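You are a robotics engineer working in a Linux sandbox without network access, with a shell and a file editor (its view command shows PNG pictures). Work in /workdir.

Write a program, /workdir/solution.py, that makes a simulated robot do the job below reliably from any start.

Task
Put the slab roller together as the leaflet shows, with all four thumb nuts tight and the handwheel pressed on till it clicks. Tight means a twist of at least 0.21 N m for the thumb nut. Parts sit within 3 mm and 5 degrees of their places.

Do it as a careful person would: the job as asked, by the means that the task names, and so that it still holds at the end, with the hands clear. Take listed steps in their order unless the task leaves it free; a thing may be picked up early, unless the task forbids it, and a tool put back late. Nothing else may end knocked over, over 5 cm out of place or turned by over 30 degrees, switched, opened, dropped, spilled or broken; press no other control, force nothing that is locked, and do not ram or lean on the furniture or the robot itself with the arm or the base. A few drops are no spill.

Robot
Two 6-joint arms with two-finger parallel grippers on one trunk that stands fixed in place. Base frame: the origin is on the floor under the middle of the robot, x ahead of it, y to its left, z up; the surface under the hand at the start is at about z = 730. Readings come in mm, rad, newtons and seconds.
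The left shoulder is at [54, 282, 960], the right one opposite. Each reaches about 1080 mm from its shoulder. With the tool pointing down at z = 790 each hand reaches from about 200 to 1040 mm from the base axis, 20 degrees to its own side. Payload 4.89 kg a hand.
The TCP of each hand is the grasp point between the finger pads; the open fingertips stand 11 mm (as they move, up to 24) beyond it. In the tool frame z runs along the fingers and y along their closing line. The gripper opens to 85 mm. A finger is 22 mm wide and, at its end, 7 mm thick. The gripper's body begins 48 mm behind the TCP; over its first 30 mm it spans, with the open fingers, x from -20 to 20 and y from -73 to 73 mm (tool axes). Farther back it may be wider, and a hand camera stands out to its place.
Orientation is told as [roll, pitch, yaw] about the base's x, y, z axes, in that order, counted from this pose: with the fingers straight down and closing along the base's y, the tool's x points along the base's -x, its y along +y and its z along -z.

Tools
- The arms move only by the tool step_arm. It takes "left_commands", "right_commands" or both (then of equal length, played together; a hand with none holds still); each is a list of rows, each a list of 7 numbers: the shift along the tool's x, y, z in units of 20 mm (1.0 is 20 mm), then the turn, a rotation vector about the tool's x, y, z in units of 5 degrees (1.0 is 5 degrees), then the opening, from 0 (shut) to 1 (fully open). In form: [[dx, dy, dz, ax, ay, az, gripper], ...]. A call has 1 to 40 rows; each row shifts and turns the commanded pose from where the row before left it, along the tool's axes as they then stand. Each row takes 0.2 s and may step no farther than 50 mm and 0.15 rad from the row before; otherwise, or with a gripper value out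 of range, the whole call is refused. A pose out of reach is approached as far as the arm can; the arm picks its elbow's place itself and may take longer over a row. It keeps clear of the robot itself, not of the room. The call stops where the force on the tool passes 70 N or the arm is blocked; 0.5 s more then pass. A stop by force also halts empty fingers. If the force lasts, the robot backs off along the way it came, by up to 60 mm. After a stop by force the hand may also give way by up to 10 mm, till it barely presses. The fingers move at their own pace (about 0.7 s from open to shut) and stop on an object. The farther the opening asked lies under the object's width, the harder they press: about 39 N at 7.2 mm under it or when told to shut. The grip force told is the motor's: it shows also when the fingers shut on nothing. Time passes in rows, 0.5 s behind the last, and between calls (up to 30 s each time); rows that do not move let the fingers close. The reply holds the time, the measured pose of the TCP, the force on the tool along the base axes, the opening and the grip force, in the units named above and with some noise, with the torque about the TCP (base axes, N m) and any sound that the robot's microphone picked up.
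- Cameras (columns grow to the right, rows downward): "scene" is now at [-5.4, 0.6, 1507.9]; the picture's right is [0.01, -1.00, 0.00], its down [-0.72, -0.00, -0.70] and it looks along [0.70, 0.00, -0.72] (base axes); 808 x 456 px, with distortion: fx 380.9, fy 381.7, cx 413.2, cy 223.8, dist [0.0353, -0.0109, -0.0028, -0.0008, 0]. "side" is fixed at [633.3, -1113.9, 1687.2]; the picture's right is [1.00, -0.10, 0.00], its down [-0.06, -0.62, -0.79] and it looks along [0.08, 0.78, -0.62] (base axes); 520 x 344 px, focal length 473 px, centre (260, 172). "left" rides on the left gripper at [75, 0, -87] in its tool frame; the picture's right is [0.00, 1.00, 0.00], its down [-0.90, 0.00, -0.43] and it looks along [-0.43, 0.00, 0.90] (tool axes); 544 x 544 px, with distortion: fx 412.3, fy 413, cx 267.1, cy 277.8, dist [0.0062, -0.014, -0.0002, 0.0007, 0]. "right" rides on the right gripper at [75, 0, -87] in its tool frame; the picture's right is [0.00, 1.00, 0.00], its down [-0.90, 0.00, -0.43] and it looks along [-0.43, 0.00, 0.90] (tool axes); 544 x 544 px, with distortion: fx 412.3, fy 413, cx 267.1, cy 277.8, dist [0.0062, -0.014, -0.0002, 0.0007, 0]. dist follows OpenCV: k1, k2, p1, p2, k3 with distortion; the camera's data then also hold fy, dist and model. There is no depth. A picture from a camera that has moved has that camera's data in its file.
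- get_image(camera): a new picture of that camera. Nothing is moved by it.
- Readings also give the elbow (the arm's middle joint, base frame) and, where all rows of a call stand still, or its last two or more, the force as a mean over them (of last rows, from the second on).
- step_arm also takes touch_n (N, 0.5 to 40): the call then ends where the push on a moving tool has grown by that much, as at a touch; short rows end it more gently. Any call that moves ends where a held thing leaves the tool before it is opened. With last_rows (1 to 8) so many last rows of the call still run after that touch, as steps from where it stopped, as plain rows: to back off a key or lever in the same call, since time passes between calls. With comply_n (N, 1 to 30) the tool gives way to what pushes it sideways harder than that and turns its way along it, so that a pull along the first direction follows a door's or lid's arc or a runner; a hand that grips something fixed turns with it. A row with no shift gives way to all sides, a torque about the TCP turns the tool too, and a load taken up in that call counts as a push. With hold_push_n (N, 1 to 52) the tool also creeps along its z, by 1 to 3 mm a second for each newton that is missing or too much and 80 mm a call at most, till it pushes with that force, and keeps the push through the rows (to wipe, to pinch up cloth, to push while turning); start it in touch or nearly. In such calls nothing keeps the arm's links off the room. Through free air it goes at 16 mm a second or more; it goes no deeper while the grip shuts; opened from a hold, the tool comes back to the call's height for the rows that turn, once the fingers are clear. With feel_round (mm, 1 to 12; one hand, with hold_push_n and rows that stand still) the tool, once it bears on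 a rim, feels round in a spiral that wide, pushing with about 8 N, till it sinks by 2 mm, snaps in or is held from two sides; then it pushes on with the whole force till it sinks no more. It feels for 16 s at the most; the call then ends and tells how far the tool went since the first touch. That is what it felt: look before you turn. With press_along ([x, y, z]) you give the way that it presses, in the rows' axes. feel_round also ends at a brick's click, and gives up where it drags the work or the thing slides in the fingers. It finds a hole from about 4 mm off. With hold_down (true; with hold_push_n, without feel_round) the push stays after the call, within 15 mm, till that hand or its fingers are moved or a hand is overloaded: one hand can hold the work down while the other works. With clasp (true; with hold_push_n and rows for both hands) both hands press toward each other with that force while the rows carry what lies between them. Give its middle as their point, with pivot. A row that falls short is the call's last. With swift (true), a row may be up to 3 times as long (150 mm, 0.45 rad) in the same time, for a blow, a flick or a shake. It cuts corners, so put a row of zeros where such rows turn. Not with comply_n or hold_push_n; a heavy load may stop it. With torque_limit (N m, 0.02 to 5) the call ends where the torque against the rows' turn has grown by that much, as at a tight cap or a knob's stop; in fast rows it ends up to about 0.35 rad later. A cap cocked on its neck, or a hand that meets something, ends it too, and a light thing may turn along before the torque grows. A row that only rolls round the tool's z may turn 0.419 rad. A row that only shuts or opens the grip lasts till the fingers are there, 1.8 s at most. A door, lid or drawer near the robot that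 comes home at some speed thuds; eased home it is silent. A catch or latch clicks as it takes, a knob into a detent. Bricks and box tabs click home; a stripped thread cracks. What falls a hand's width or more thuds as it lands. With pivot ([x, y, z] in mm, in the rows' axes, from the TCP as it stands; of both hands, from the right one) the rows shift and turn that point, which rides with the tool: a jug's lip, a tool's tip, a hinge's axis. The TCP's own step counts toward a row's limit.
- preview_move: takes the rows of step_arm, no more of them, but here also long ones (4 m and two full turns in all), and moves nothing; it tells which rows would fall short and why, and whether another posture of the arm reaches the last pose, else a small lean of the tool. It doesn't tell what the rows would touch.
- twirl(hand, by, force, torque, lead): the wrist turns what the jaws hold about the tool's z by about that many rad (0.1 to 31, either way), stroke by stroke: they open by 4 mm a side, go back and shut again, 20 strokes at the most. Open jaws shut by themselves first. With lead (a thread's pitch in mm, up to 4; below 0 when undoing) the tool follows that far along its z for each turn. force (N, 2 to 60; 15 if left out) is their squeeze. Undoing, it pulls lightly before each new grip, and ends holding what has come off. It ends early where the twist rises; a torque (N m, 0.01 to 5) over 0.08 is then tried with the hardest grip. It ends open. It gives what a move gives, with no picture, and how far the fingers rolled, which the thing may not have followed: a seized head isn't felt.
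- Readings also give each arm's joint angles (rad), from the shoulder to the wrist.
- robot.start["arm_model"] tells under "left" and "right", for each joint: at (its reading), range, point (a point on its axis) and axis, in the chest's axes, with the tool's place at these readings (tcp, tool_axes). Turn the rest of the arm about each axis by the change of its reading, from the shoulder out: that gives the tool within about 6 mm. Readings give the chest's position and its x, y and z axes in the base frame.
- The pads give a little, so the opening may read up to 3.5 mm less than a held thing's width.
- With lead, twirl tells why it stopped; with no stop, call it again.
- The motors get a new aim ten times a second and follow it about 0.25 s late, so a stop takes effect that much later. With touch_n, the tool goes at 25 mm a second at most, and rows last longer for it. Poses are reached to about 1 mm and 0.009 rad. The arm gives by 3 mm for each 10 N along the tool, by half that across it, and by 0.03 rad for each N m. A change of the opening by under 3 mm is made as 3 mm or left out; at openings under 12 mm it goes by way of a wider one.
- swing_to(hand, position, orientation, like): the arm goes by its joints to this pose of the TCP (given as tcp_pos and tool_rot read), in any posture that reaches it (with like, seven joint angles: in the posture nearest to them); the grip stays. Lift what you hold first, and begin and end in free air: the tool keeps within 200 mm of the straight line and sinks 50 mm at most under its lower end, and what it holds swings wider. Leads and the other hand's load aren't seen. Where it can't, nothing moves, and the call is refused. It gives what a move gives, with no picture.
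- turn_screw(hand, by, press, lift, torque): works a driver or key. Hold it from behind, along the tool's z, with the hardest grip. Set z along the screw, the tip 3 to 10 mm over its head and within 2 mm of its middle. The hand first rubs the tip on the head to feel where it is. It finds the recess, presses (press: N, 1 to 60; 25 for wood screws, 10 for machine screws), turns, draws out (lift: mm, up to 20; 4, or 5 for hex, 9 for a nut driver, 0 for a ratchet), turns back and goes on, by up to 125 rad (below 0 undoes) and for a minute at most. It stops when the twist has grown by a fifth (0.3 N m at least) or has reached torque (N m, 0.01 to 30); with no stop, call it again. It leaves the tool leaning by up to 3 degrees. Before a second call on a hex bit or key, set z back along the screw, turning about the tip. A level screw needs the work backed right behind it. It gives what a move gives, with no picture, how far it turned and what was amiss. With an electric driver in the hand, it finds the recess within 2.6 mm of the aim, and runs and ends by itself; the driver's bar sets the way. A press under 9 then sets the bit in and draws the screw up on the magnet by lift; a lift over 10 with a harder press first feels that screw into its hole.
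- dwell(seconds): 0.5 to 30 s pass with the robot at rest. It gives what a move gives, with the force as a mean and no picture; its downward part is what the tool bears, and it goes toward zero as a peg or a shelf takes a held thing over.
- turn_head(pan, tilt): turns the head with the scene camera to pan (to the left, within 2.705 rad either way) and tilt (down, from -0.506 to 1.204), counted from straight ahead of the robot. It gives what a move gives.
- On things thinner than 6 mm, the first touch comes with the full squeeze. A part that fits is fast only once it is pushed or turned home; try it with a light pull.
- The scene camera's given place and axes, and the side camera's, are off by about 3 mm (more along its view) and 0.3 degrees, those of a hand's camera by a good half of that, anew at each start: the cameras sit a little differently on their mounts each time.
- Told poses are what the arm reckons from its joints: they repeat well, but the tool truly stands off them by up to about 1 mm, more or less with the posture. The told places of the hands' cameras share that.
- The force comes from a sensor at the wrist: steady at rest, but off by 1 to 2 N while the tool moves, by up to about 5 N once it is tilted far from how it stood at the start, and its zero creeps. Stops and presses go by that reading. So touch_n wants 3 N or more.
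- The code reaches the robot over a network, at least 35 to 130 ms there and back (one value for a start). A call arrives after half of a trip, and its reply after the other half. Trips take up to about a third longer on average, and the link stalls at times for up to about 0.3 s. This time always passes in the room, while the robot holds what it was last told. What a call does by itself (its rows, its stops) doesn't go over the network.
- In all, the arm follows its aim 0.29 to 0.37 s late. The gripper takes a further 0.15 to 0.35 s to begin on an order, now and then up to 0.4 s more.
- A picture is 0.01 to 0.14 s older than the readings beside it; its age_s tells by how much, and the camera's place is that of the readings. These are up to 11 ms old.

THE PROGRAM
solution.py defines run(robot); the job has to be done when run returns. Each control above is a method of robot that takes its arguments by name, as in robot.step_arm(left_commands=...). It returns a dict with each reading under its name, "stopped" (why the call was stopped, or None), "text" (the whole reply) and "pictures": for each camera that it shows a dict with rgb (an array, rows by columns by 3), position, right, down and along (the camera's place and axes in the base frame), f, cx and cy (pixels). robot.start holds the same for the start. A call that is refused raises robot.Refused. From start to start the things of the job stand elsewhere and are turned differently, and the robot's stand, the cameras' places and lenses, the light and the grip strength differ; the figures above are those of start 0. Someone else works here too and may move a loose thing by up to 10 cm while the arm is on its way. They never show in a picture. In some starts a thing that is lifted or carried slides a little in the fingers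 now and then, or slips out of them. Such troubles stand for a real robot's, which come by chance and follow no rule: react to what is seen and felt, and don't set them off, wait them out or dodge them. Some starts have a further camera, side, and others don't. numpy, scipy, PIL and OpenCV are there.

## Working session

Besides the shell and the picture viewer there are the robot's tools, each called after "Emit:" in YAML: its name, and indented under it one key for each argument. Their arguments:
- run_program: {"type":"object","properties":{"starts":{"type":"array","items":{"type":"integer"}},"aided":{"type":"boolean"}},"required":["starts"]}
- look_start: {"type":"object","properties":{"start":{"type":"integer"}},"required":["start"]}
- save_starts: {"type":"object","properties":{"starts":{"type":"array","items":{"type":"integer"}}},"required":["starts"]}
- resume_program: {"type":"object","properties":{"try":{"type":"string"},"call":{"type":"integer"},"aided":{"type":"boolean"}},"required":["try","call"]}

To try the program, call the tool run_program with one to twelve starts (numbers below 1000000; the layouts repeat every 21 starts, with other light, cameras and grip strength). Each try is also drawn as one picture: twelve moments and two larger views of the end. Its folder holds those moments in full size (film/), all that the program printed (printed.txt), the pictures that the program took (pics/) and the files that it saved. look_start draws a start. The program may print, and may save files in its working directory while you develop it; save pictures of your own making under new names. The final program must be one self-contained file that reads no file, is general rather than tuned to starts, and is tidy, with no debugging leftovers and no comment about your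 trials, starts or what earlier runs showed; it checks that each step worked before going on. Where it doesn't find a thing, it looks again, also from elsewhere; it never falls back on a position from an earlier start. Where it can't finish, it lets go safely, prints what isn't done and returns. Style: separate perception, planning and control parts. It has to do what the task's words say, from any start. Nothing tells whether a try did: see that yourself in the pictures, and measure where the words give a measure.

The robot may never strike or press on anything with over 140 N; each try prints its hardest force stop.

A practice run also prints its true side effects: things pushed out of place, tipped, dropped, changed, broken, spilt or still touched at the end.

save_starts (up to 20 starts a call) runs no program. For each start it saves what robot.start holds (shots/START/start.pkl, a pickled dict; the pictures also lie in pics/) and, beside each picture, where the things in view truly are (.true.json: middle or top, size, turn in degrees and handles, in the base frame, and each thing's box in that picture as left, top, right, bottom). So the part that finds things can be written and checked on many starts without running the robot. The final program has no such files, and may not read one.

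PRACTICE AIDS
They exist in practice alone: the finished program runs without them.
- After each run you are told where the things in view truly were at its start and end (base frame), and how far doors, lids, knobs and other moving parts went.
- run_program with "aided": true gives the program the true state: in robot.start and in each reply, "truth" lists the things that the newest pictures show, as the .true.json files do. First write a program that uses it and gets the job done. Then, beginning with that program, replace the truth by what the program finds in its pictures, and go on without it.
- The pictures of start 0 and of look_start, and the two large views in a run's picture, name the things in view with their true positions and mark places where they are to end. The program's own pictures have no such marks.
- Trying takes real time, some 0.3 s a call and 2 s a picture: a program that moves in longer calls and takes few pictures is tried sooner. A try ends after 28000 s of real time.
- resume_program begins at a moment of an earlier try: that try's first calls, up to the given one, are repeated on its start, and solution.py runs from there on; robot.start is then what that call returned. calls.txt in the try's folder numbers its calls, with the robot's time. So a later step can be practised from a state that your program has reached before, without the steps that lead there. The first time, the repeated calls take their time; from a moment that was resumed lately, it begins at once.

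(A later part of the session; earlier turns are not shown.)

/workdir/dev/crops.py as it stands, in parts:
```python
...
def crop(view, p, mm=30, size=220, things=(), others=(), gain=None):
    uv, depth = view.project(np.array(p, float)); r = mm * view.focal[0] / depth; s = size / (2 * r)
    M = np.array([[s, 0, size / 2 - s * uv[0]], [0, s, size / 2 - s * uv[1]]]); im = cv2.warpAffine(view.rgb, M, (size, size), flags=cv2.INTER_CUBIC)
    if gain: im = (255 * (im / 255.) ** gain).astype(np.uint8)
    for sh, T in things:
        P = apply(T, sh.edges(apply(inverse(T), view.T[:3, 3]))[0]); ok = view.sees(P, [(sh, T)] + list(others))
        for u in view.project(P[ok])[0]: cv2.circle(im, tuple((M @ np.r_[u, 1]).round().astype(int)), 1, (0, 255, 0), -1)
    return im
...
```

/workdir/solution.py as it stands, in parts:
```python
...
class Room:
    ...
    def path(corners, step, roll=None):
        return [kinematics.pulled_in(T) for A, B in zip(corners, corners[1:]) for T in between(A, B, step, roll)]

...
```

View /tmp/ends0.png

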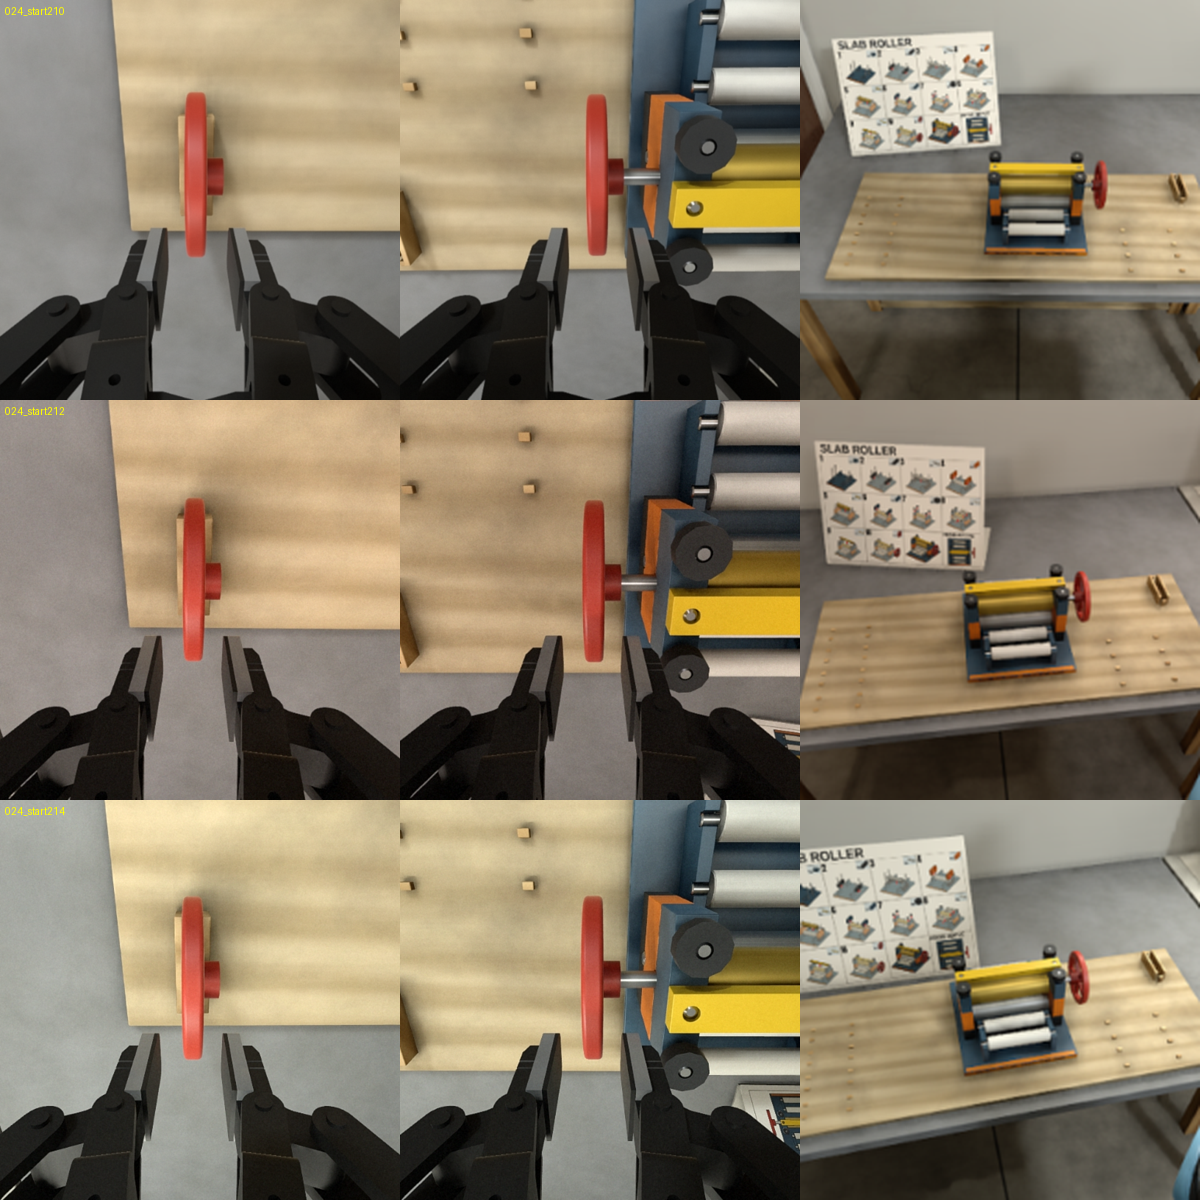

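View /tmp/ends1.png

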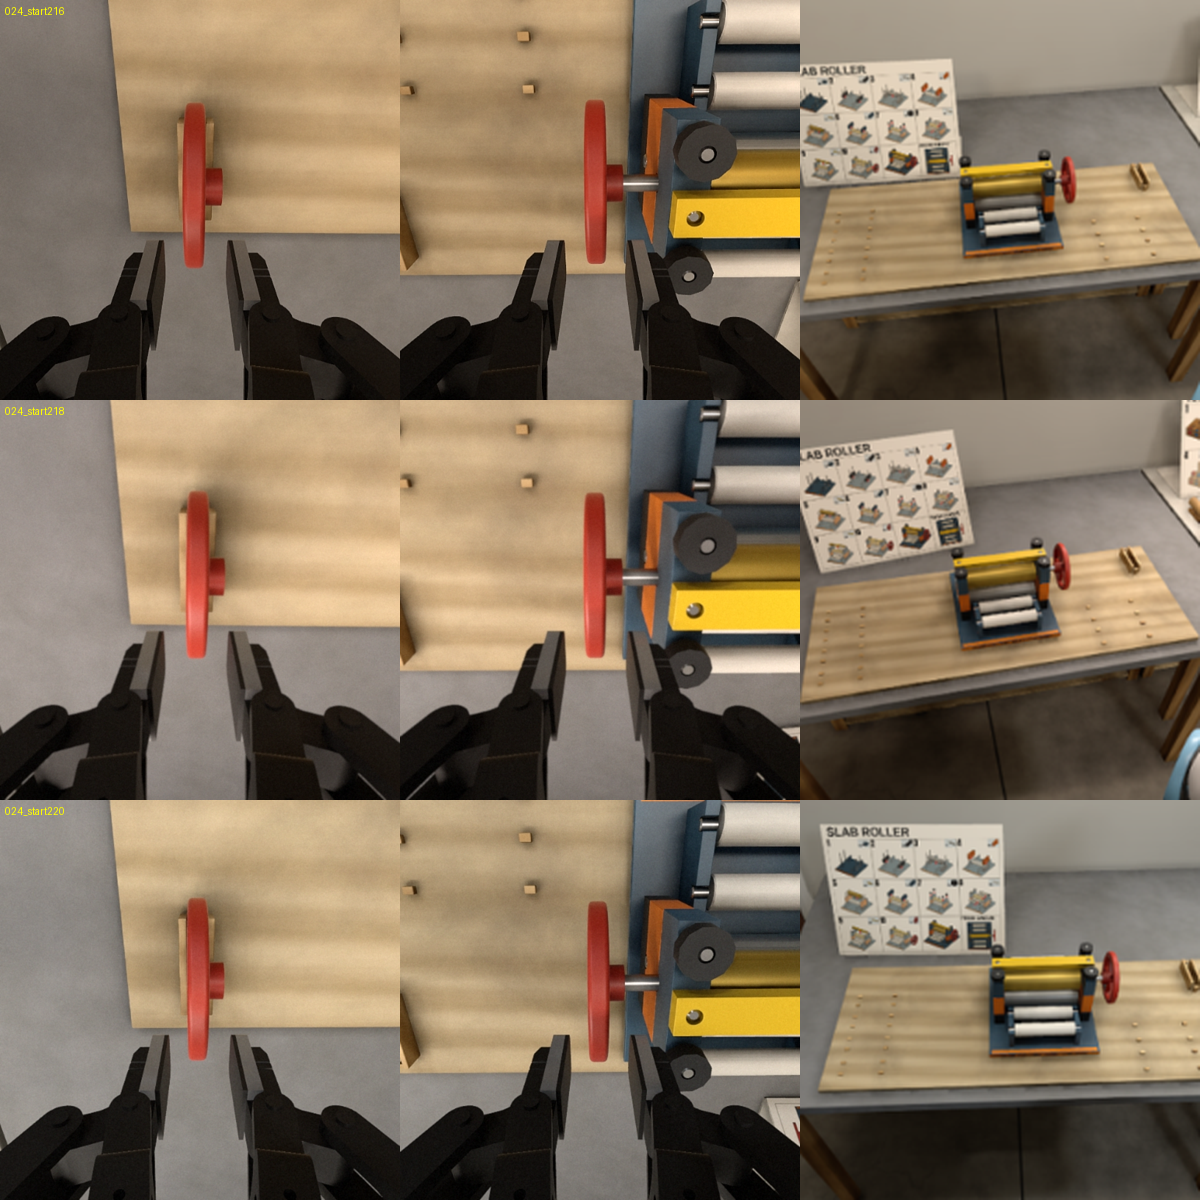

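Emit:
run_program:
  starts: [211,213,215,217,219,221,222,223,224,225,226,227]

```text
start 211: the program ran to its end; ended at 1406 s after 455 calls; force stops 0; side effects: none; picture: runs/025_start211/film.png
truly, at the start (base frame, mm): lower bearing block middle [518.0, 208.0, 758.0], turned 82.0 degrees; lower bearing block middle [683.0, 223.0, 758.0], turned -90.0 degrees; gap block middle [490.0, 37.0, 767.0], turned 176.0 degrees; gap block middle [661.0, 273.0, 767.0], turned 72.0 degrees; bearing cap middle [464.0, 294.0, 767.0], turned -170.0 degrees; bearing cap middle [683.0, 329.0, 767.0], turned -90.0 degrees; plain roller middle [509.0, -197.0, 764.0], turned 180.0 degrees; driven roller middle [584.0, -218.0, 764.0], turned 180.0 degrees; feed roller middle [514.0, 437.0, 755.0], turned 180.0 degrees; feed roller middle [576.0, 437.0, 755.0], turned 180.0 degrees; feed roller middle [638.0, 437.0, 755.0], turned 180.0 degrees; feed roller middle [700.0, 437.0, 755.0], turned 180.0 degrees; guard bar middle [650.0, -205.0, 748.0], turned -90.0 degrees; thumb nut middle [860.0, -22.0, 738.0], turned 121.0 degrees; thumb nut middle [773.0, -250.0, 750.0], turned 50.0 degrees; thumb nut middle [824.0, -115.0, 741.0], turned 134.0 degrees
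truly, at the end (base frame, mm): lower bearing block middle [658.0, -28.0, 772.0], turned 90.0 degrees; lower bearing block middle [659.0, 156.0, 772.0], turned -90.0 degrees; gap block middle [658.0, -29.0, 813.0], turned -90.0 degrees; gap block middle [658.0, 155.0, 813.0], turned 90.0 degrees; bearing cap middle [659.0, -29.0, 864.0], turned -90.0 degrees; bearing cap middle [659.0, 155.0, 864.0], turned -90.0 degrees; plain roller middle [659.0, 63.0, 787.0], turned 180.0 degrees; driven roller middle [659.0, 44.0, 838.0], turned 180.0 degrees; feed roller middle [603.0, 63.0, 796.0], turned 0.0 degrees; feed roller middle [714.0, 63.0, 796.0], turned 180.0 degrees; feed roller middle [559.0, 64.0, 796.0], turned 180.0 degrees; feed roller middle [757.0, 63.0, 796.0], turned 180.0 degrees; guard bar middle [658.0, 63.0, 885.0], turned -90.0 degrees; thumb nut middle [694.0, -29.0, 887.0], turned 88.0 degrees; thumb nut middle [622.0, -29.0, 887.0], turned -59.0 degrees; thumb nut middle [622.0, 155.0, 887.0], turned 109.0 degrees
Trying again: the thumb nut cannot be taken that way
Done: the slab roller is together.

start 213: the program ran to its end; ended at 1408 s after 416 calls; force stops 0; side effects: none; picture: runs/025_start213/film.png
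truly, at the start (base frame, mm): lower bearing block middle [486.0, -29.0, 758.0], turned 2.0 degrees; lower bearing block middle [683.0, 123.0, 758.0], turned -90.0 degrees; gap block middle [548.0, 176.0, 767.0], turned -90.0 degrees; gap block middle [683.0, 176.0, 767.0], turned -90.0 degrees; bearing cap middle [548.0, 229.0, 767.0], turned -90.0 degrees; bearing cap middle [683.0, 229.0, 767.0], turned -90.0 degrees; plain roller middle [509.0, -297.0, 764.0], turned 180.0 degrees; driven roller middle [584.0, -317.0, 764.0], turned 180.0 degrees; feed roller middle [514.0, 337.0, 755.0], turned 180.0 degrees; feed roller middle [576.0, 337.0, 755.0], turned 180.0 degrees; feed roller middle [638.0, 337.0, 755.0], turned 180.0 degrees; feed roller middle [700.0, 337.0, 755.0], turned 180.0 degrees; guard bar middle [650.0, -305.0, 748.0], turned -90.0 degrees; thumb nut middle [844.0, -181.0, 738.0], turned 48.0 degrees; thumb nut middle [803.0, -335.0, 750.0], turned 119.0 degrees; thumb nut middle [773.0, -249.0, 750.0], turned 166.0 degrees
truly, at the end (base frame, mm): lower bearing block middle [659.0, -128.0, 772.0], turned 90.0 degrees; lower bearing block middle [658.0, 56.0, 772.0], turned 90.0 degrees; gap block middle [659.0, -128.0, 813.0], turned 90.0 degrees; gap block middle [659.0, 56.0, 813.0], turned -90.0 degrees; bearing cap middle [659.0, -128.0, 864.0], turned -90.0 degrees; bearing cap middle [658.0, 55.0, 864.0], turned -91.0 degrees; plain roller middle [659.0, -36.0, 787.0], turned -180.0 degrees; driven roller middle [658.0, -56.0, 838.0], turned 0.0 degrees; feed roller middle [603.0, -37.0, 796.0], turned 0.0 degrees; feed roller middle [715.0, -38.0, 796.0], turned -180.0 degrees; feed roller middle [558.0, -37.0, 796.0], turned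 180.0 degrees; feed roller middle [758.0, -38.0, 796.0], turned -180.0 degrees; guard bar middle [659.0, -37.0, 885.0], turned -90.0 degrees; thumb nut middle [694.0, 55.0, 887.0], turned 16.0 degrees; thumb nut middle [694.0, -129.0, 887.0], turned 72.0 degrees; thumb nut middle [622.0, 55.0, 887.0], turned 132.0 degrees
Done: the slab roller is together.

start 215: the program ran to its end; ended at 1450 s after 439 calls; force stops 0; side effects: none; picture: runs/025_start215/film.png
truly, at the start (base frame, mm): lower bearing block middle [598.0, 73.0, 758.0], turned -90.0 degrees; lower bearing block middle [733.0, 73.0, 758.0], turned -90.0 degrees; gap block middle [598.0, 126.0, 767.0], turned -90.0 degrees; gap block middle [733.0, 126.0, 767.0], turned -90.0 degrees; bearing cap middle [598.0, 179.0, 767.0], turned -90.0 degrees; bearing cap middle [733.0, 179.0, 767.0], turned -90.0 degrees; plain roller middle [559.0, -347.0, 764.0], turned -180.0 degrees; driven roller middle [634.0, -367.0, 764.0], turned -180.0 degrees; feed roller middle [564.0, 287.0, 755.0], turned -180.0 degrees; feed roller middle [626.0, 287.0, 755.0], turned -180.0 degrees; feed roller middle [688.0, 287.0, 755.0], turned -180.0 degrees; feed roller middle [750.0, 287.0, 755.0], turned -180.0 degrees; guard bar middle [700.0, -355.0, 748.0], turned -90.0 degrees; thumb nut middle [884.0, -188.0, 738.0], turned -42.0 degrees; thumb nut middle [743.0, -390.0, 750.0], turned 161.0 degrees; thumb nut middle [885.0, -5.0, 738.0], turned -98.0 degrees
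truly, at the end (base frame, mm): lower bearing block middle [708.0, -178.0, 772.0], turned 90.0 degrees; lower bearing block middle [708.0, 6.0, 772.0], turned 90.0 degrees; gap block middle [709.0, -178.0, 813.0], turned -90.0 degrees; gap block middle [708.0, 6.0, 813.0], turned -90.0 degrees; bearing cap middle [708.0, -178.0, 864.0], turned -90.0 degrees; bearing cap middle [708.0, 6.0, 864.0], turned -90.0 degrees; plain roller middle [709.0, -86.0, 787.0], turned -180.0 degrees; driven roller middle [709.0, -106.0, 838.0], turned -180.0 degrees; feed roller middle [764.0, -86.0, 796.0], turned -180.0 degrees; feed roller middle [653.0, -88.0, 796.0], turned 0.0 degrees; feed roller middle [608.0, -87.0, 796.0], turned -180.0 degrees; feed roller middle [808.0, -86.0, 796.0], turned 0.0 degrees; guard bar middle [709.0, -86.0, 885.0], turned -90.0 degrees; thumb nut middle [744.0, -178.0, 887.0], turned -72.0 degrees; thumb nut middle [672.0, -178.0, 887.0], turned 159.0 degrees; thumb nut middle [744.0, 6.0, 887.0], turned -76.0 degrees
Done: the slab roller is together.

start 217: the program ran to its end; ended at 1628 s after 541 calls; force stops 0; side effects: none; picture: runs/025_start217/film.png
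truly, at the start (base frame, mm): lower bearing block middle [548.0, 173.0, 758.0], turned -90.0 degrees; lower bearing block middle [683.0, 173.0, 758.0], turned -90.0 degrees; gap block middle [548.0, 226.0, 767.0], turned -90.0 degrees; gap block middle [683.0, 226.0, 767.0], turned -90.0 degrees; bearing cap middle [548.0, 279.0, 767.0], turned -90.0 degrees; bearing cap middle [683.0, 279.0, 767.0], turned -90.0 degrees; plain roller middle [509.0, -247.0, 764.0], turned 180.0 degrees; driven roller middle [584.0, -267.0, 764.0], turned 180.0 degrees; feed roller middle [514.0, 387.0, 755.0], turned 180.0 degrees; feed roller middle [576.0, 387.0, 755.0], turned 180.0 degrees; feed roller middle [638.0, 387.0, 755.0], turned 180.0 degrees; feed roller middle [700.0, 387.0, 755.0], turned 180.0 degrees; guard bar middle [650.0, -255.0, 748.0], turned -90.0 degrees; thumb nut middle [839.0, -189.0, 738.0], turned -24.0 degrees; thumb nut middle [738.0, -287.0, 750.0], turned 61.0 degrees; thumb nut middle [849.0, -91.0, 738.0], turned 9.0 degrees
truly, at the end (base frame, mm): lower bearing block middle [658.0, -79.0, 772.0], turned -89.0 degrees; lower bearing block middle [658.0, 105.0, 772.0], turned 90.0 degrees; gap block middle [658.0, -79.0, 813.0], turned 90.0 degrees; gap block middle [658.0, 105.0, 813.0], turned 90.0 degrees; bearing cap middle [658.0, -79.0, 864.0], turned -90.0 degrees; bearing cap middle [658.0, 105.0, 864.0], turned -90.0 degrees; plain roller middle [659.0, 14.0, 787.0], turned 180.0 degrees; driven roller middle [658.0, -7.0, 838.0], turned 180.0 degrees; feed roller middle [602.0, 13.0, 796.0], turned 0.0 degrees; feed roller middle [714.0, 13.0, 796.0], turned -180.0 degrees; feed roller middle [558.0, 12.0, 796.0], turned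 180.0 degrees; feed roller middle [758.0, 13.0, 796.0], turned -180.0 degrees; guard bar middle [659.0, 14.0, 885.0], turned -90.0 degrees; thumb nut middle [694.0, -79.0, 887.0], turned -40.0 degrees; thumb nut middle [694.0, 105.0, 887.0], turned -144.0 degrees; thumb nut middle [622.0, 105.0, 887.0], turned -43.0 degrees
Trying again: the gap block has left the fingers
Trying again: the thumb nut has left the fingers
Trying again: the thumb nut has left the fingers
Trying again: the guard bar has left the fingers
Done: the slab roller is together.

start 219: the program ran to its end; ended at 1363 s after 419 calls; force stops 0; side effects: none; picture: runs/025_start219/film.png
truly, at the start (base frame, mm): lower bearing block middle [604.0, 195.0, 758.0], turned 3.0 degrees; lower bearing block middle [683.0, 173.0, 758.0], turned -90.0 degrees; gap block middle [471.0, -39.0, 767.0], turned -145.0 degrees; gap block middle [779.0, 403.0, 767.0], turned -40.0 degrees; bearing cap middle [517.0, 248.0, 767.0], turned -14.0 degrees; bearing cap middle [683.0, 279.0, 767.0], turned -90.0 degrees; plain roller middle [509.0, -247.0, 764.0], turned 180.0 degrees; driven roller middle [584.0, -267.0, 764.0], turned 180.0 degrees; feed roller middle [514.0, 387.0, 755.0], turned 180.0 degrees; feed roller middle [576.0, 387.0, 755.0], turned 180.0 degrees; feed roller middle [638.0, 387.0, 755.0], turned 180.0 degrees; feed roller middle [700.0, 387.0, 755.0], turned 180.0 degrees; guard bar middle [650.0, -255.0, 748.0], turned -90.0 degrees; thumb nut middle [785.0, -161.0, 750.0], turned -147.0 degrees; thumb nut middle [836.0, -249.0, 738.0], turned -178.0 degrees; thumb nut middle [843.0, -143.0, 738.0], turned 132.0 degrees
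truly, at the end (base frame, mm): lower bearing block middle [658.0, -79.0, 772.0], turned 89.0 degrees; lower bearing block middle [659.0, 106.0, 772.0], turned 90.0 degrees; gap block middle [658.0, -78.0, 813.0], turned -90.0 degrees; gap block middle [659.0, 105.0, 813.0], turned -90.0 degrees; bearing cap middle [658.0, -79.0, 864.0], turned 90.0 degrees; bearing cap middle [658.0, 106.0, 864.0], turned -90.0 degrees; plain roller middle [659.0, 13.0, 787.0], turned 180.0 degrees; driven roller middle [659.0, -7.0, 838.0], turned 180.0 degrees; feed roller middle [603.0, 13.0, 796.0], turned 0.0 degrees; feed roller middle [714.0, 14.0, 796.0], turned -180.0 degrees; feed roller middle [558.0, 12.0, 796.0], turned -180.0 degrees; feed roller middle [758.0, 13.0, 796.0], turned -180.0 degrees; guard bar middle [658.0, 14.0, 885.0], turned -90.0 degrees; thumb nut middle [622.0, 105.0, 887.0], turned 170.0 degrees; thumb nut middle [694.0, -79.0, 887.0], turned 152.0 degrees; thumb nut middle [694.0, 105.0, 887.0], turned 111.0 degrees
Done: the slab roller is together.

start 221: the program ran to its end; ended at 1677 s after 536 calls; force stops 0; side effects: none; picture: runs/025_start221/film.png
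truly, at the start (base frame, mm): lower bearing block middle [582.0, 152.0, 758.0], turned 9.0 degrees; lower bearing block middle [783.0, 173.0, 758.0], turned -90.0 degrees; gap block middle [648.0, 226.0, 767.0], turned -90.0 degrees; gap block middle [783.0, 226.0, 767.0], turned -90.0 degrees; bearing cap middle [648.0, 279.0, 767.0], turned -90.0 degrees; bearing cap middle [890.0, 359.0, 767.0], turned 174.0 degrees; plain roller middle [609.0, -247.0, 764.0], turned -180.0 degrees; driven roller middle [684.0, -267.0, 764.0], turned -180.0 degrees; feed roller middle [614.0, 387.0, 755.0], turned -180.0 degrees; feed roller middle [676.0, 387.0, 755.0], turned -180.0 degrees; feed roller middle [738.0, 387.0, 755.0], turned -180.0 degrees; feed roller middle [800.0, 387.0, 755.0], turned -180.0 degrees; guard bar middle [750.0, -255.0, 748.0], turned -90.0 degrees; thumb nut middle [928.0, -6.0, 738.0], turned -50.0 degrees; thumb nut middle [924.0, -304.0, 744.0], turned 53.0 degrees; thumb nut middle [805.0, -171.0, 750.0], turned 146.0 degrees
truly, at the end (base frame, mm): lower bearing block middle [758.0, -79.0, 772.0], turned 90.0 degrees; lower bearing block middle [758.0, 106.0, 772.0], turned 90.0 degrees; gap block middle [758.0, -79.0, 813.0], turned -90.0 degrees; gap block middle [758.0, 106.0, 813.0], turned -90.0 degrees; bearing cap middle [757.0, -78.0, 864.0], turned -89.0 degrees; bearing cap middle [758.0, 105.0, 864.0], turned 90.0 degrees; plain roller middle [759.0, 15.0, 787.0], turned 180.0 degrees; driven roller middle [758.0, -7.0, 838.0], turned 180.0 degrees; feed roller middle [814.0, 13.0, 796.0], turned 0.0 degrees; feed roller middle [702.0, 14.0, 796.0], turned 0.0 degrees; feed roller middle [658.0, 14.0, 796.0], turned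 -180.0 degrees; feed roller middle [858.0, 13.0, 796.0], turned -180.0 degrees; guard bar middle [758.0, 13.0, 885.0], turned -90.0 degrees; thumb nut middle [722.0, 105.0, 887.0], turned -97.0 degrees; thumb nut middle [794.0, 105.0, 887.0], turned -103.0 degrees; thumb nut middle [794.0, -79.0, 887.0], turned 97.0 degrees
Trying again: the thumb nut has left the fingers
Trying again: the guard bar has left the fingers
Done: the slab roller is together.

start 222: the program ran to its end; ended at 1493 s after 475 calls; force stops 0; side effects: none; picture: runs/025_start222/film.png
truly, at the start (base frame, mm): lower bearing block middle [711.0, 261.0, 758.0], turned 93.0 degrees; lower bearing block middle [825.0, 193.0, 758.0], turned -148.0 degrees; gap block middle [614.0, 241.0, 767.0], turned 6.0 degrees; gap block middle [923.0, 415.0, 767.0], turned -136.0 degrees; bearing cap middle [696.0, 212.0, 767.0], turned 90.0 degrees; bearing cap middle [833.0, 279.0, 767.0], turned -90.0 degrees; plain roller middle [659.0, -247.0, 764.0], turned 180.0 degrees; driven roller middle [734.0, -267.0, 764.0], turned 180.0 degrees; feed roller middle [664.0, 387.0, 755.0], turned 180.0 degrees; feed roller middle [726.0, 387.0, 755.0], turned 180.0 degrees; feed roller middle [788.0, 387.0, 755.0], turned 180.0 degrees; feed roller middle [850.0, 387.0, 755.0], turned 180.0 degrees; guard bar middle [800.0, -255.0, 748.0], turned -90.0 degrees; thumb nut middle [1005.0, 81.0, 738.0], turned -125.0 degrees; thumb nut middle [923.0, -293.0, 750.0], turned 127.0 degrees; thumb nut middle [993.0, -170.0, 738.0], turned 55.0 degrees
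truly, at the end (base frame, mm): lower bearing block middle [808.0, -79.0, 772.0], turned 91.0 degrees; lower bearing block middle [808.0, 105.0, 772.0], turned -90.0 degrees; gap block middle [808.0, -79.0, 813.0], turned -90.0 degrees; gap block middle [808.0, 105.0, 813.0], turned -90.0 degrees; bearing cap middle [808.0, -79.0, 864.0], turned -90.0 degrees; bearing cap middle [808.0, 105.0, 864.0], turned -90.0 degrees; plain roller middle [808.0, 13.0, 787.0], turned -180.0 degrees; driven roller middle [808.0, -6.0, 838.0], turned 180.0 degrees; feed roller middle [752.0, 13.0, 796.0], turned 0.0 degrees; feed roller middle [863.0, 12.0, 796.0], turned 0.0 degrees; feed roller middle [708.0, 13.0, 796.0], turned 180.0 degrees; feed roller middle [907.0, 14.0, 796.0], turned 0.0 degrees; guard bar middle [808.0, 13.0, 885.0], turned -90.0 degrees; thumb nut middle [844.0, 105.0, 887.0], turned -124.0 degrees; thumb nut middle [772.0, -79.0, 887.0], turned -9.0 degrees; thumb nut middle [844.0, -79.0, 887.0], turned 8.0 degrees
Trying again: the fingers missed the thumb nut
Done: the slab roller is together.

start 223: the program ran to its end; ended at 1425 s after 439 calls; force stops 0; side effects: none; picture: runs/025_start223/film.png
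truly, at the start (base frame, mm): lower bearing block middle [473.0, -22.0, 758.0], turned -9.0 degrees; lower bearing block middle [683.0, 23.0, 758.0], turned -90.0 degrees; gap block middle [534.0, 63.0, 767.0], turned 84.0 degrees; gap block middle [764.0, 228.0, 767.0], turned -170.0 degrees; bearing cap middle [548.0, 129.0, 767.0], turned -90.0 degrees; bearing cap middle [680.0, 101.0, 767.0], turned 148.0 degrees; plain roller middle [509.0, -397.0, 764.0], turned -180.0 degrees; driven roller middle [584.0, -417.0, 764.0], turned -180.0 degrees; feed roller middle [514.0, 237.0, 755.0], turned -180.0 degrees; feed roller middle [576.0, 237.0, 755.0], turned -180.0 degrees; feed roller middle [638.0, 237.0, 755.0], turned -180.0 degrees; feed roller middle [700.0, 237.0, 755.0], turned -180.0 degrees; guard bar middle [650.0, -405.0, 748.0], turned -90.0 degrees; thumb nut middle [824.0, -290.0, 741.0], turned -36.0 degrees; thumb nut middle [855.0, -418.0, 738.0], turned 139.0 degrees; thumb nut middle [860.0, -199.0, 738.0], turned -43.0 degrees
truly, at the end (base frame, mm): lower bearing block middle [658.0, -229.0, 772.0], turned -90.0 degrees; lower bearing block middle [659.0, -45.0, 772.0], turned -90.0 degrees; gap block middle [658.0, -229.0, 813.0], turned 90.0 degrees; gap block middle [658.0, -45.0, 813.0], turned -90.0 degrees; bearing cap middle [658.0, -229.0, 864.0], turned 90.0 degrees; bearing cap middle [658.0, -44.0, 864.0], turned 90.0 degrees; plain roller middle [658.0, -137.0, 787.0], turned 0.0 degrees; driven roller middle [658.0, -157.0, 838.0], turned 180.0 degrees; feed roller middle [602.0, -137.0, 796.0], turned 0.0 degrees; feed roller middle [714.0, -136.0, 796.0], turned -180.0 degrees; feed roller middle [558.0, -136.0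, 796.0], turned 180.0 degrees; feed roller middle [758.0, -137.0, 796.0], turned 180.0 degrees; guard bar middle [658.0, -137.0, 885.0], turned -90.0 degrees; thumb nut middle [694.0, -45.0, 887.0], turned -88.0 degrees; thumb nut middle [622.0, -45.0, 887.0], turned 107.0 degrees; thumb nut middle [694.0, -229.0, 887.0], turned -93.0 degrees
Done: the slab roller is together.

start 224: the program ran to its end; ended at 1480 s after 466 calls; force stops 0; side effects: none; picture: runs/025_start224/film.png
truly, at the start (base frame, mm): lower bearing block middle [416.0, 169.0, 758.0], turned -8.0 degrees; lower bearing block middle [633.0, 173.0, 758.0], turned -90.0 degrees; gap block middle [498.0, 226.0, 767.0], turned -90.0 degrees; gap block middle [633.0, 226.0, 767.0], turned -90.0 degrees; bearing cap middle [444.0, 25.0, 767.0], turned 179.0 degrees; bearing cap middle [707.0, 394.0, 767.0], turned 11.0 degrees; plain roller middle [459.0, -247.0, 764.0], turned 180.0 degrees; driven roller middle [534.0, -267.0, 764.0], turned 180.0 degrees; feed roller middle [464.0, 387.0, 755.0], turned 180.0 degrees; feed roller middle [526.0, 387.0, 755.0], turned 180.0 degrees; feed roller middle [588.0, 387.0, 755.0], turned 180.0 degrees; feed roller middle [650.0, 387.0, 755.0], turned 180.0 degrees; guard bar middle [600.0, -255.0, 748.0], turned -90.0 degrees; thumb nut middle [799.0, 5.0, 738.0], turned -27.0 degrees; thumb nut middle [774.0, -275.0, 742.0], turned -26.0 degrees; thumb nut middle [778.0, -189.0, 743.0], turned -90.0 degrees
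truly, at the end (base frame, mm): lower bearing block middle [609.0, -79.0, 772.0], turned 90.0 degrees; lower bearing block middle [608.0, 105.0, 772.0], turned 89.0 degrees; gap block middle [608.0, -79.0, 813.0], turned -90.0 degrees; gap block middle [608.0, 105.0, 813.0], turned -89.0 degrees; bearing cap middle [607.0, -79.0, 864.0], turned 90.0 degrees; bearing cap middle [608.0, 105.0, 864.0], turned 90.0 degrees; plain roller middle [609.0, 14.0, 787.0], turned 180.0 degrees; driven roller middle [608.0, -6.0, 838.0], turned 0.0 degrees; feed roller middle [664.0, 13.0, 796.0], turned -180.0 degrees; feed roller middle [552.0, 13.0, 796.0], turned 0.0 degrees; feed roller middle [508.0, 13.0, 796.0], turned 180.0 degrees; feed roller middle [708.0, 13.0, 796.0], turned -180.0 degrees; guard bar middle [608.0, 13.0, 885.0], turned -90.0 degrees; thumb nut middle [572.0, -79.0, 887.0], turned -52.0 degrees; thumb nut middle [572.0, 105.0, 887.0], turned -53.0 degrees; thumb nut middle [644.0, 105.0, 887.0], turned 153.0 degrees
Done: the slab roller is together.

start 225: the program ran to its end; ended at 1404 s after 439 calls; force stops 0; side effects: none; picture: runs/025_start225/film.png
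truly, at the start (base frame, mm): lower bearing block middle [548.0, 73.0, 758.0], turned -90.0 degrees; lower bearing block middle [479.0, -87.0, 758.0], turned 158.0 degrees; gap block middle [548.0, 126.0, 767.0], turned -90.0 degrees; gap block middle [683.0, 126.0, 767.0], turned -90.0 degrees; bearing cap middle [612.0, 168.0, 767.0], turned -99.0 degrees; bearing cap middle [775.0, 315.0, 767.0], turned 41.0 degrees; plain roller middle [509.0, -347.0, 764.0], turned -180.0 degrees; driven roller middle [584.0, -367.0, 764.0], turned -180.0 degrees; feed roller middle [514.0, 287.0, 755.0], turned -180.0 degrees; feed roller middle [576.0, 287.0, 755.0], turned -180.0 degrees; feed roller middle [638.0, 287.0, 755.0], turned -180.0 degrees; feed roller middle [700.0, 287.0, 755.0], turned -180.0 degrees; guard bar middle [650.0, -355.0, 748.0], turned -90.0 degrees; thumb nut middle [802.0, -260.0, 750.0], turned 132.0 degrees; thumb nut middle [829.0, -366.0, 743.0], turned -61.0 degrees; thumb nut middle [839.0, -124.0, 738.0], turned -85.0 degrees
truly, at the end (base frame, mm): lower bearing block middle [659.0, 6.0, 772.0], turned -90.0 degrees; lower bearing block middle [658.0, -179.0, 772.0], turned -90.0 degrees; gap block middle [658.0, -178.0, 813.0], turned 90.0 degrees; gap block middle [659.0, 5.0, 813.0], turned -90.0 degrees; bearing cap middle [658.0, -178.0, 864.0], turned -90.0 degrees; bearing cap middle [658.0, 6.0, 864.0], turned 90.0 degrees; plain roller middle [659.0, -86.0, 787.0], turned 180.0 degrees; driven roller middle [658.0, -106.0, 838.0], turned 180.0 degrees; feed roller middle [603.0, -86.0, 796.0], turned 0.0 degrees; feed roller middle [714.0, -86.0, 796.0], turned -180.0 degrees; feed roller middle [558.0, -87.0, 796.0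], turned 0.0 degrees; feed roller middle [757.0, -88.0, 796.0], turned 0.0 degrees; guard bar middle [658.0, -86.0, 885.0], turned -90.0 degrees; thumb nut middle [694.0, -178.0, 887.0], turned 109.0 degrees; thumb nut middle [694.0, 6.0, 887.0], turned 150.0 degrees; thumb nut middle [622.0, 5.0, 887.0], turned -116.0 degrees
Done: the slab roller is together.

start 226: the program ran to its end; ended at 1504 s after 489 calls; force stops 0; side effects: none; picture: runs/025_start226/film.png
truly, at the start (base frame, mm): lower bearing block middle [583.0, 119.0, 758.0], turned -70.0 degrees; lower bearing block middle [733.0, 123.0, 758.0], turned -90.0 degrees; gap block middle [598.0, 176.0, 767.0], turned -90.0 degrees; gap block middle [733.0, 176.0, 767.0], turned -90.0 degrees; bearing cap middle [515.0, 316.0, 767.0], turned -14.0 degrees; bearing cap middle [733.0, 229.0, 767.0], turned -90.0 degrees; plain roller middle [559.0, -297.0, 764.0], turned -180.0 degrees; driven roller middle [634.0, -317.0, 764.0], turned -180.0 degrees; feed roller middle [564.0, 337.0, 755.0], turned -180.0 degrees; feed roller middle [626.0, 337.0, 755.0], turned -180.0 degrees; feed roller middle [688.0, 337.0, 755.0], turned -180.0 degrees; feed roller middle [750.0, 337.0, 755.0], turned -180.0 degrees; guard bar middle [700.0, -305.0, 748.0], turned -90.0 degrees; thumb nut middle [896.0, -192.0, 738.0], turned 71.0 degrees; thumb nut middle [773.0, -277.0, 750.0], turned -154.0 degrees; thumb nut middle [875.0, -251.0, 740.0], turned 106.0 degrees
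truly, at the end (base frame, mm): lower bearing block middle [708.0, -129.0, 772.0], turned -90.0 degrees; lower bearing block middle [708.0, 55.0, 772.0], turned -90.0 degrees; gap block middle [708.0, -129.0, 813.0], turned -90.0 degrees; gap block middle [708.0, 56.0, 813.0], turned -90.0 degrees; bearing cap middle [708.0, -129.0, 864.0], turned 90.0 degrees; bearing cap middle [707.0, 56.0, 864.0], turned -90.0 degrees; plain roller middle [708.0, -37.0, 787.0], turned 180.0 degrees; driven roller middle [708.0, -56.0, 838.0], turned -180.0 degrees; feed roller middle [652.0, -36.0, 796.0], turned 0.0 degrees; feed roller middle [764.0, -36.0, 796.0], turned 180.0 degrees; feed roller middle [608.0, -37.0, 796.0], turned 0.0 degrees; feed roller middle [807.0, -36.0, 796.0], turned 0.0 degrees; guard bar middle [708.0, -36.0, 885.0], turned -90.0 degrees; thumb nut middle [744.0, -129.0, 887.0], turned 32.0 degrees; thumb nut middle [672.0, -129.0, 887.0], turned 127.0 degrees; thumb nut middle [744.0, 55.0, 887.0], turned 71.0 degrees
Trying again: the lower bearing block has left the fingers
Trying again: the fingers missed the lower bearing block
Trying again: the bearing cap has left the fingers
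Done: the slab roller is together.

start 227: the program ran to its end; ended at 1413 s after 442 calls; force stops 0; side effects: none; picture: runs/025_start227/film.png
truly, at the start (base frame, mm): lower bearing block middle [483.0, -162.0, 758.0], turned -19.0 degrees; lower bearing block middle [683.0, 73.0, 758.0], turned -90.0 degrees; gap block middle [476.0, 43.0, 767.0], turned 8.0 degrees; gap block middle [683.0, 126.0, 767.0], turned -90.0 degrees; bearing cap middle [548.0, 179.0, 767.0], turned -90.0 degrees; bearing cap middle [683.0, 179.0, 767.0], turned -90.0 degrees; plain roller middle [509.0, -347.0, 764.0], turned -180.0 degrees; driven roller middle [584.0, -367.0, 764.0], turned -180.0 degrees; feed roller middle [514.0, 287.0, 755.0], turned -180.0 degrees; feed roller middle [576.0, 287.0, 755.0], turned -180.0 degrees; feed roller middle [638.0, 287.0, 755.0], turned -180.0 degrees; feed roller middle [700.0, 287.0, 755.0], turned -180.0 degrees; guard bar middle [650.0, -355.0, 748.0], turned -90.0 degrees; thumb nut middle [747.0, -269.0, 750.0], turned -21.0 degrees; thumb nut middle [750.0, -389.0, 750.0], turned -69.0 degrees; thumb nut middle [832.0, -177.0, 738.0], turned 11.0 degrees
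truly, at the end (base frame, mm): lower bearing block middle [659.0, -179.0, 772.0], turned 90.0 degrees; lower bearing block middle [658.0, 5.0, 772.0], turned 90.0 degrees; gap block middle [658.0, -179.0, 813.0], turned 90.0 degrees; gap block middle [658.0, 5.0, 813.0], turned -90.0 degrees; bearing cap middle [658.0, -179.0, 864.0], turned -90.0 degrees; bearing cap middle [657.0, 5.0, 864.0], turned -90.0 degrees; plain roller middle [658.0, -87.0, 787.0], turned 0.0 degrees; driven roller middle [658.0, -106.0, 838.0], turned 0.0 degrees; feed roller middle [714.0, -86.0, 796.0], turned -180.0 degrees; feed roller middle [602.0, -85.0, 796.0], turned 0.0 degrees; feed roller middle [558.0, -87.0, 796.0], turned -180.0 degrees; feed roller middle [758.0, -86.0, 796.0], turned 180.0 degrees; guard bar middle [658.0, -87.0, 885.0], turned -90.0 degrees; thumb nut middle [694.0, -178.0, 887.0], turned -49.0 degrees; thumb nut middle [694.0, 6.0, 887.0], turned -56.0 degrees; thumb nut middle [622.0, 6.0, 887.0], turned -16.0 degrees
Trying again: the bearing cap has left the fingers
Done: the slab roller is together.
```

```bash
cd /workdir; cat > dev/ends.py <<'E'
import sys, glob, os
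from PIL import Image, ImageDraw
run = sys.argv[1]
dirs = sorted(glob.glob(f"runs/{run}_start*"))
W = 340
rows = []
for d in dirs:
    pics = sorted(p for p in glob.glob(d + "/pics/*.png"))
    hand = [p for p in pics if "scene" not in p and "side" not in p]
    last = Image.open(sorted(glob.glob(d + "/film/*.png"))[-1]).convert("RGB")
    sel = [Image.open(hand[-1]).convert("RGB").resize((W, W))]
    w, h = last.size
    sel.append(last.crop((int(w*.53-w*.15), int(h*.46-w*.15), int(w*.53+w*.15), int(h*.46+w*.15))).resize((W, W), Image.LANCZOS))
    row = Image.new("RGB", (2*W, W))
    for i, s in enumerate(sel): row.paste(s, (i*W, 0))
    ImageDraw.Draw(row).text((5, 5), os.path.basename(d), fill=(0, 0, 255))
    rows.append(row)
for k in range(0, len(rows), 6):
    im = Image.new("RGB", (4*W, 3*W))
    for i, r in enumerate(rows[k:k+6]): im.paste(r, (i % 2 * 2 * W, i//2*W))
    im.save(f"/tmp/ends{k//6}.png")
E
python dev/ends.py 025; for d in runs/025*; do echo $d $(grep -c twirl $d/calls.txt) $(cmp $d/solution.py solution.py && echo same); done
```

```text
runs/025_start211 12 same
runs/025_start213 12 same
runs/025_start215 12 same
runs/025_start217 12 same
runs/025_start219 12 same
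runs/025_start221 12 same
runs/025_start222 12 same
runs/025_start223 12 same
runs/025_start224 12 same
runs/025_start225 12 same
runs/025_start226 12 same
runs/025_start227 12 same
```

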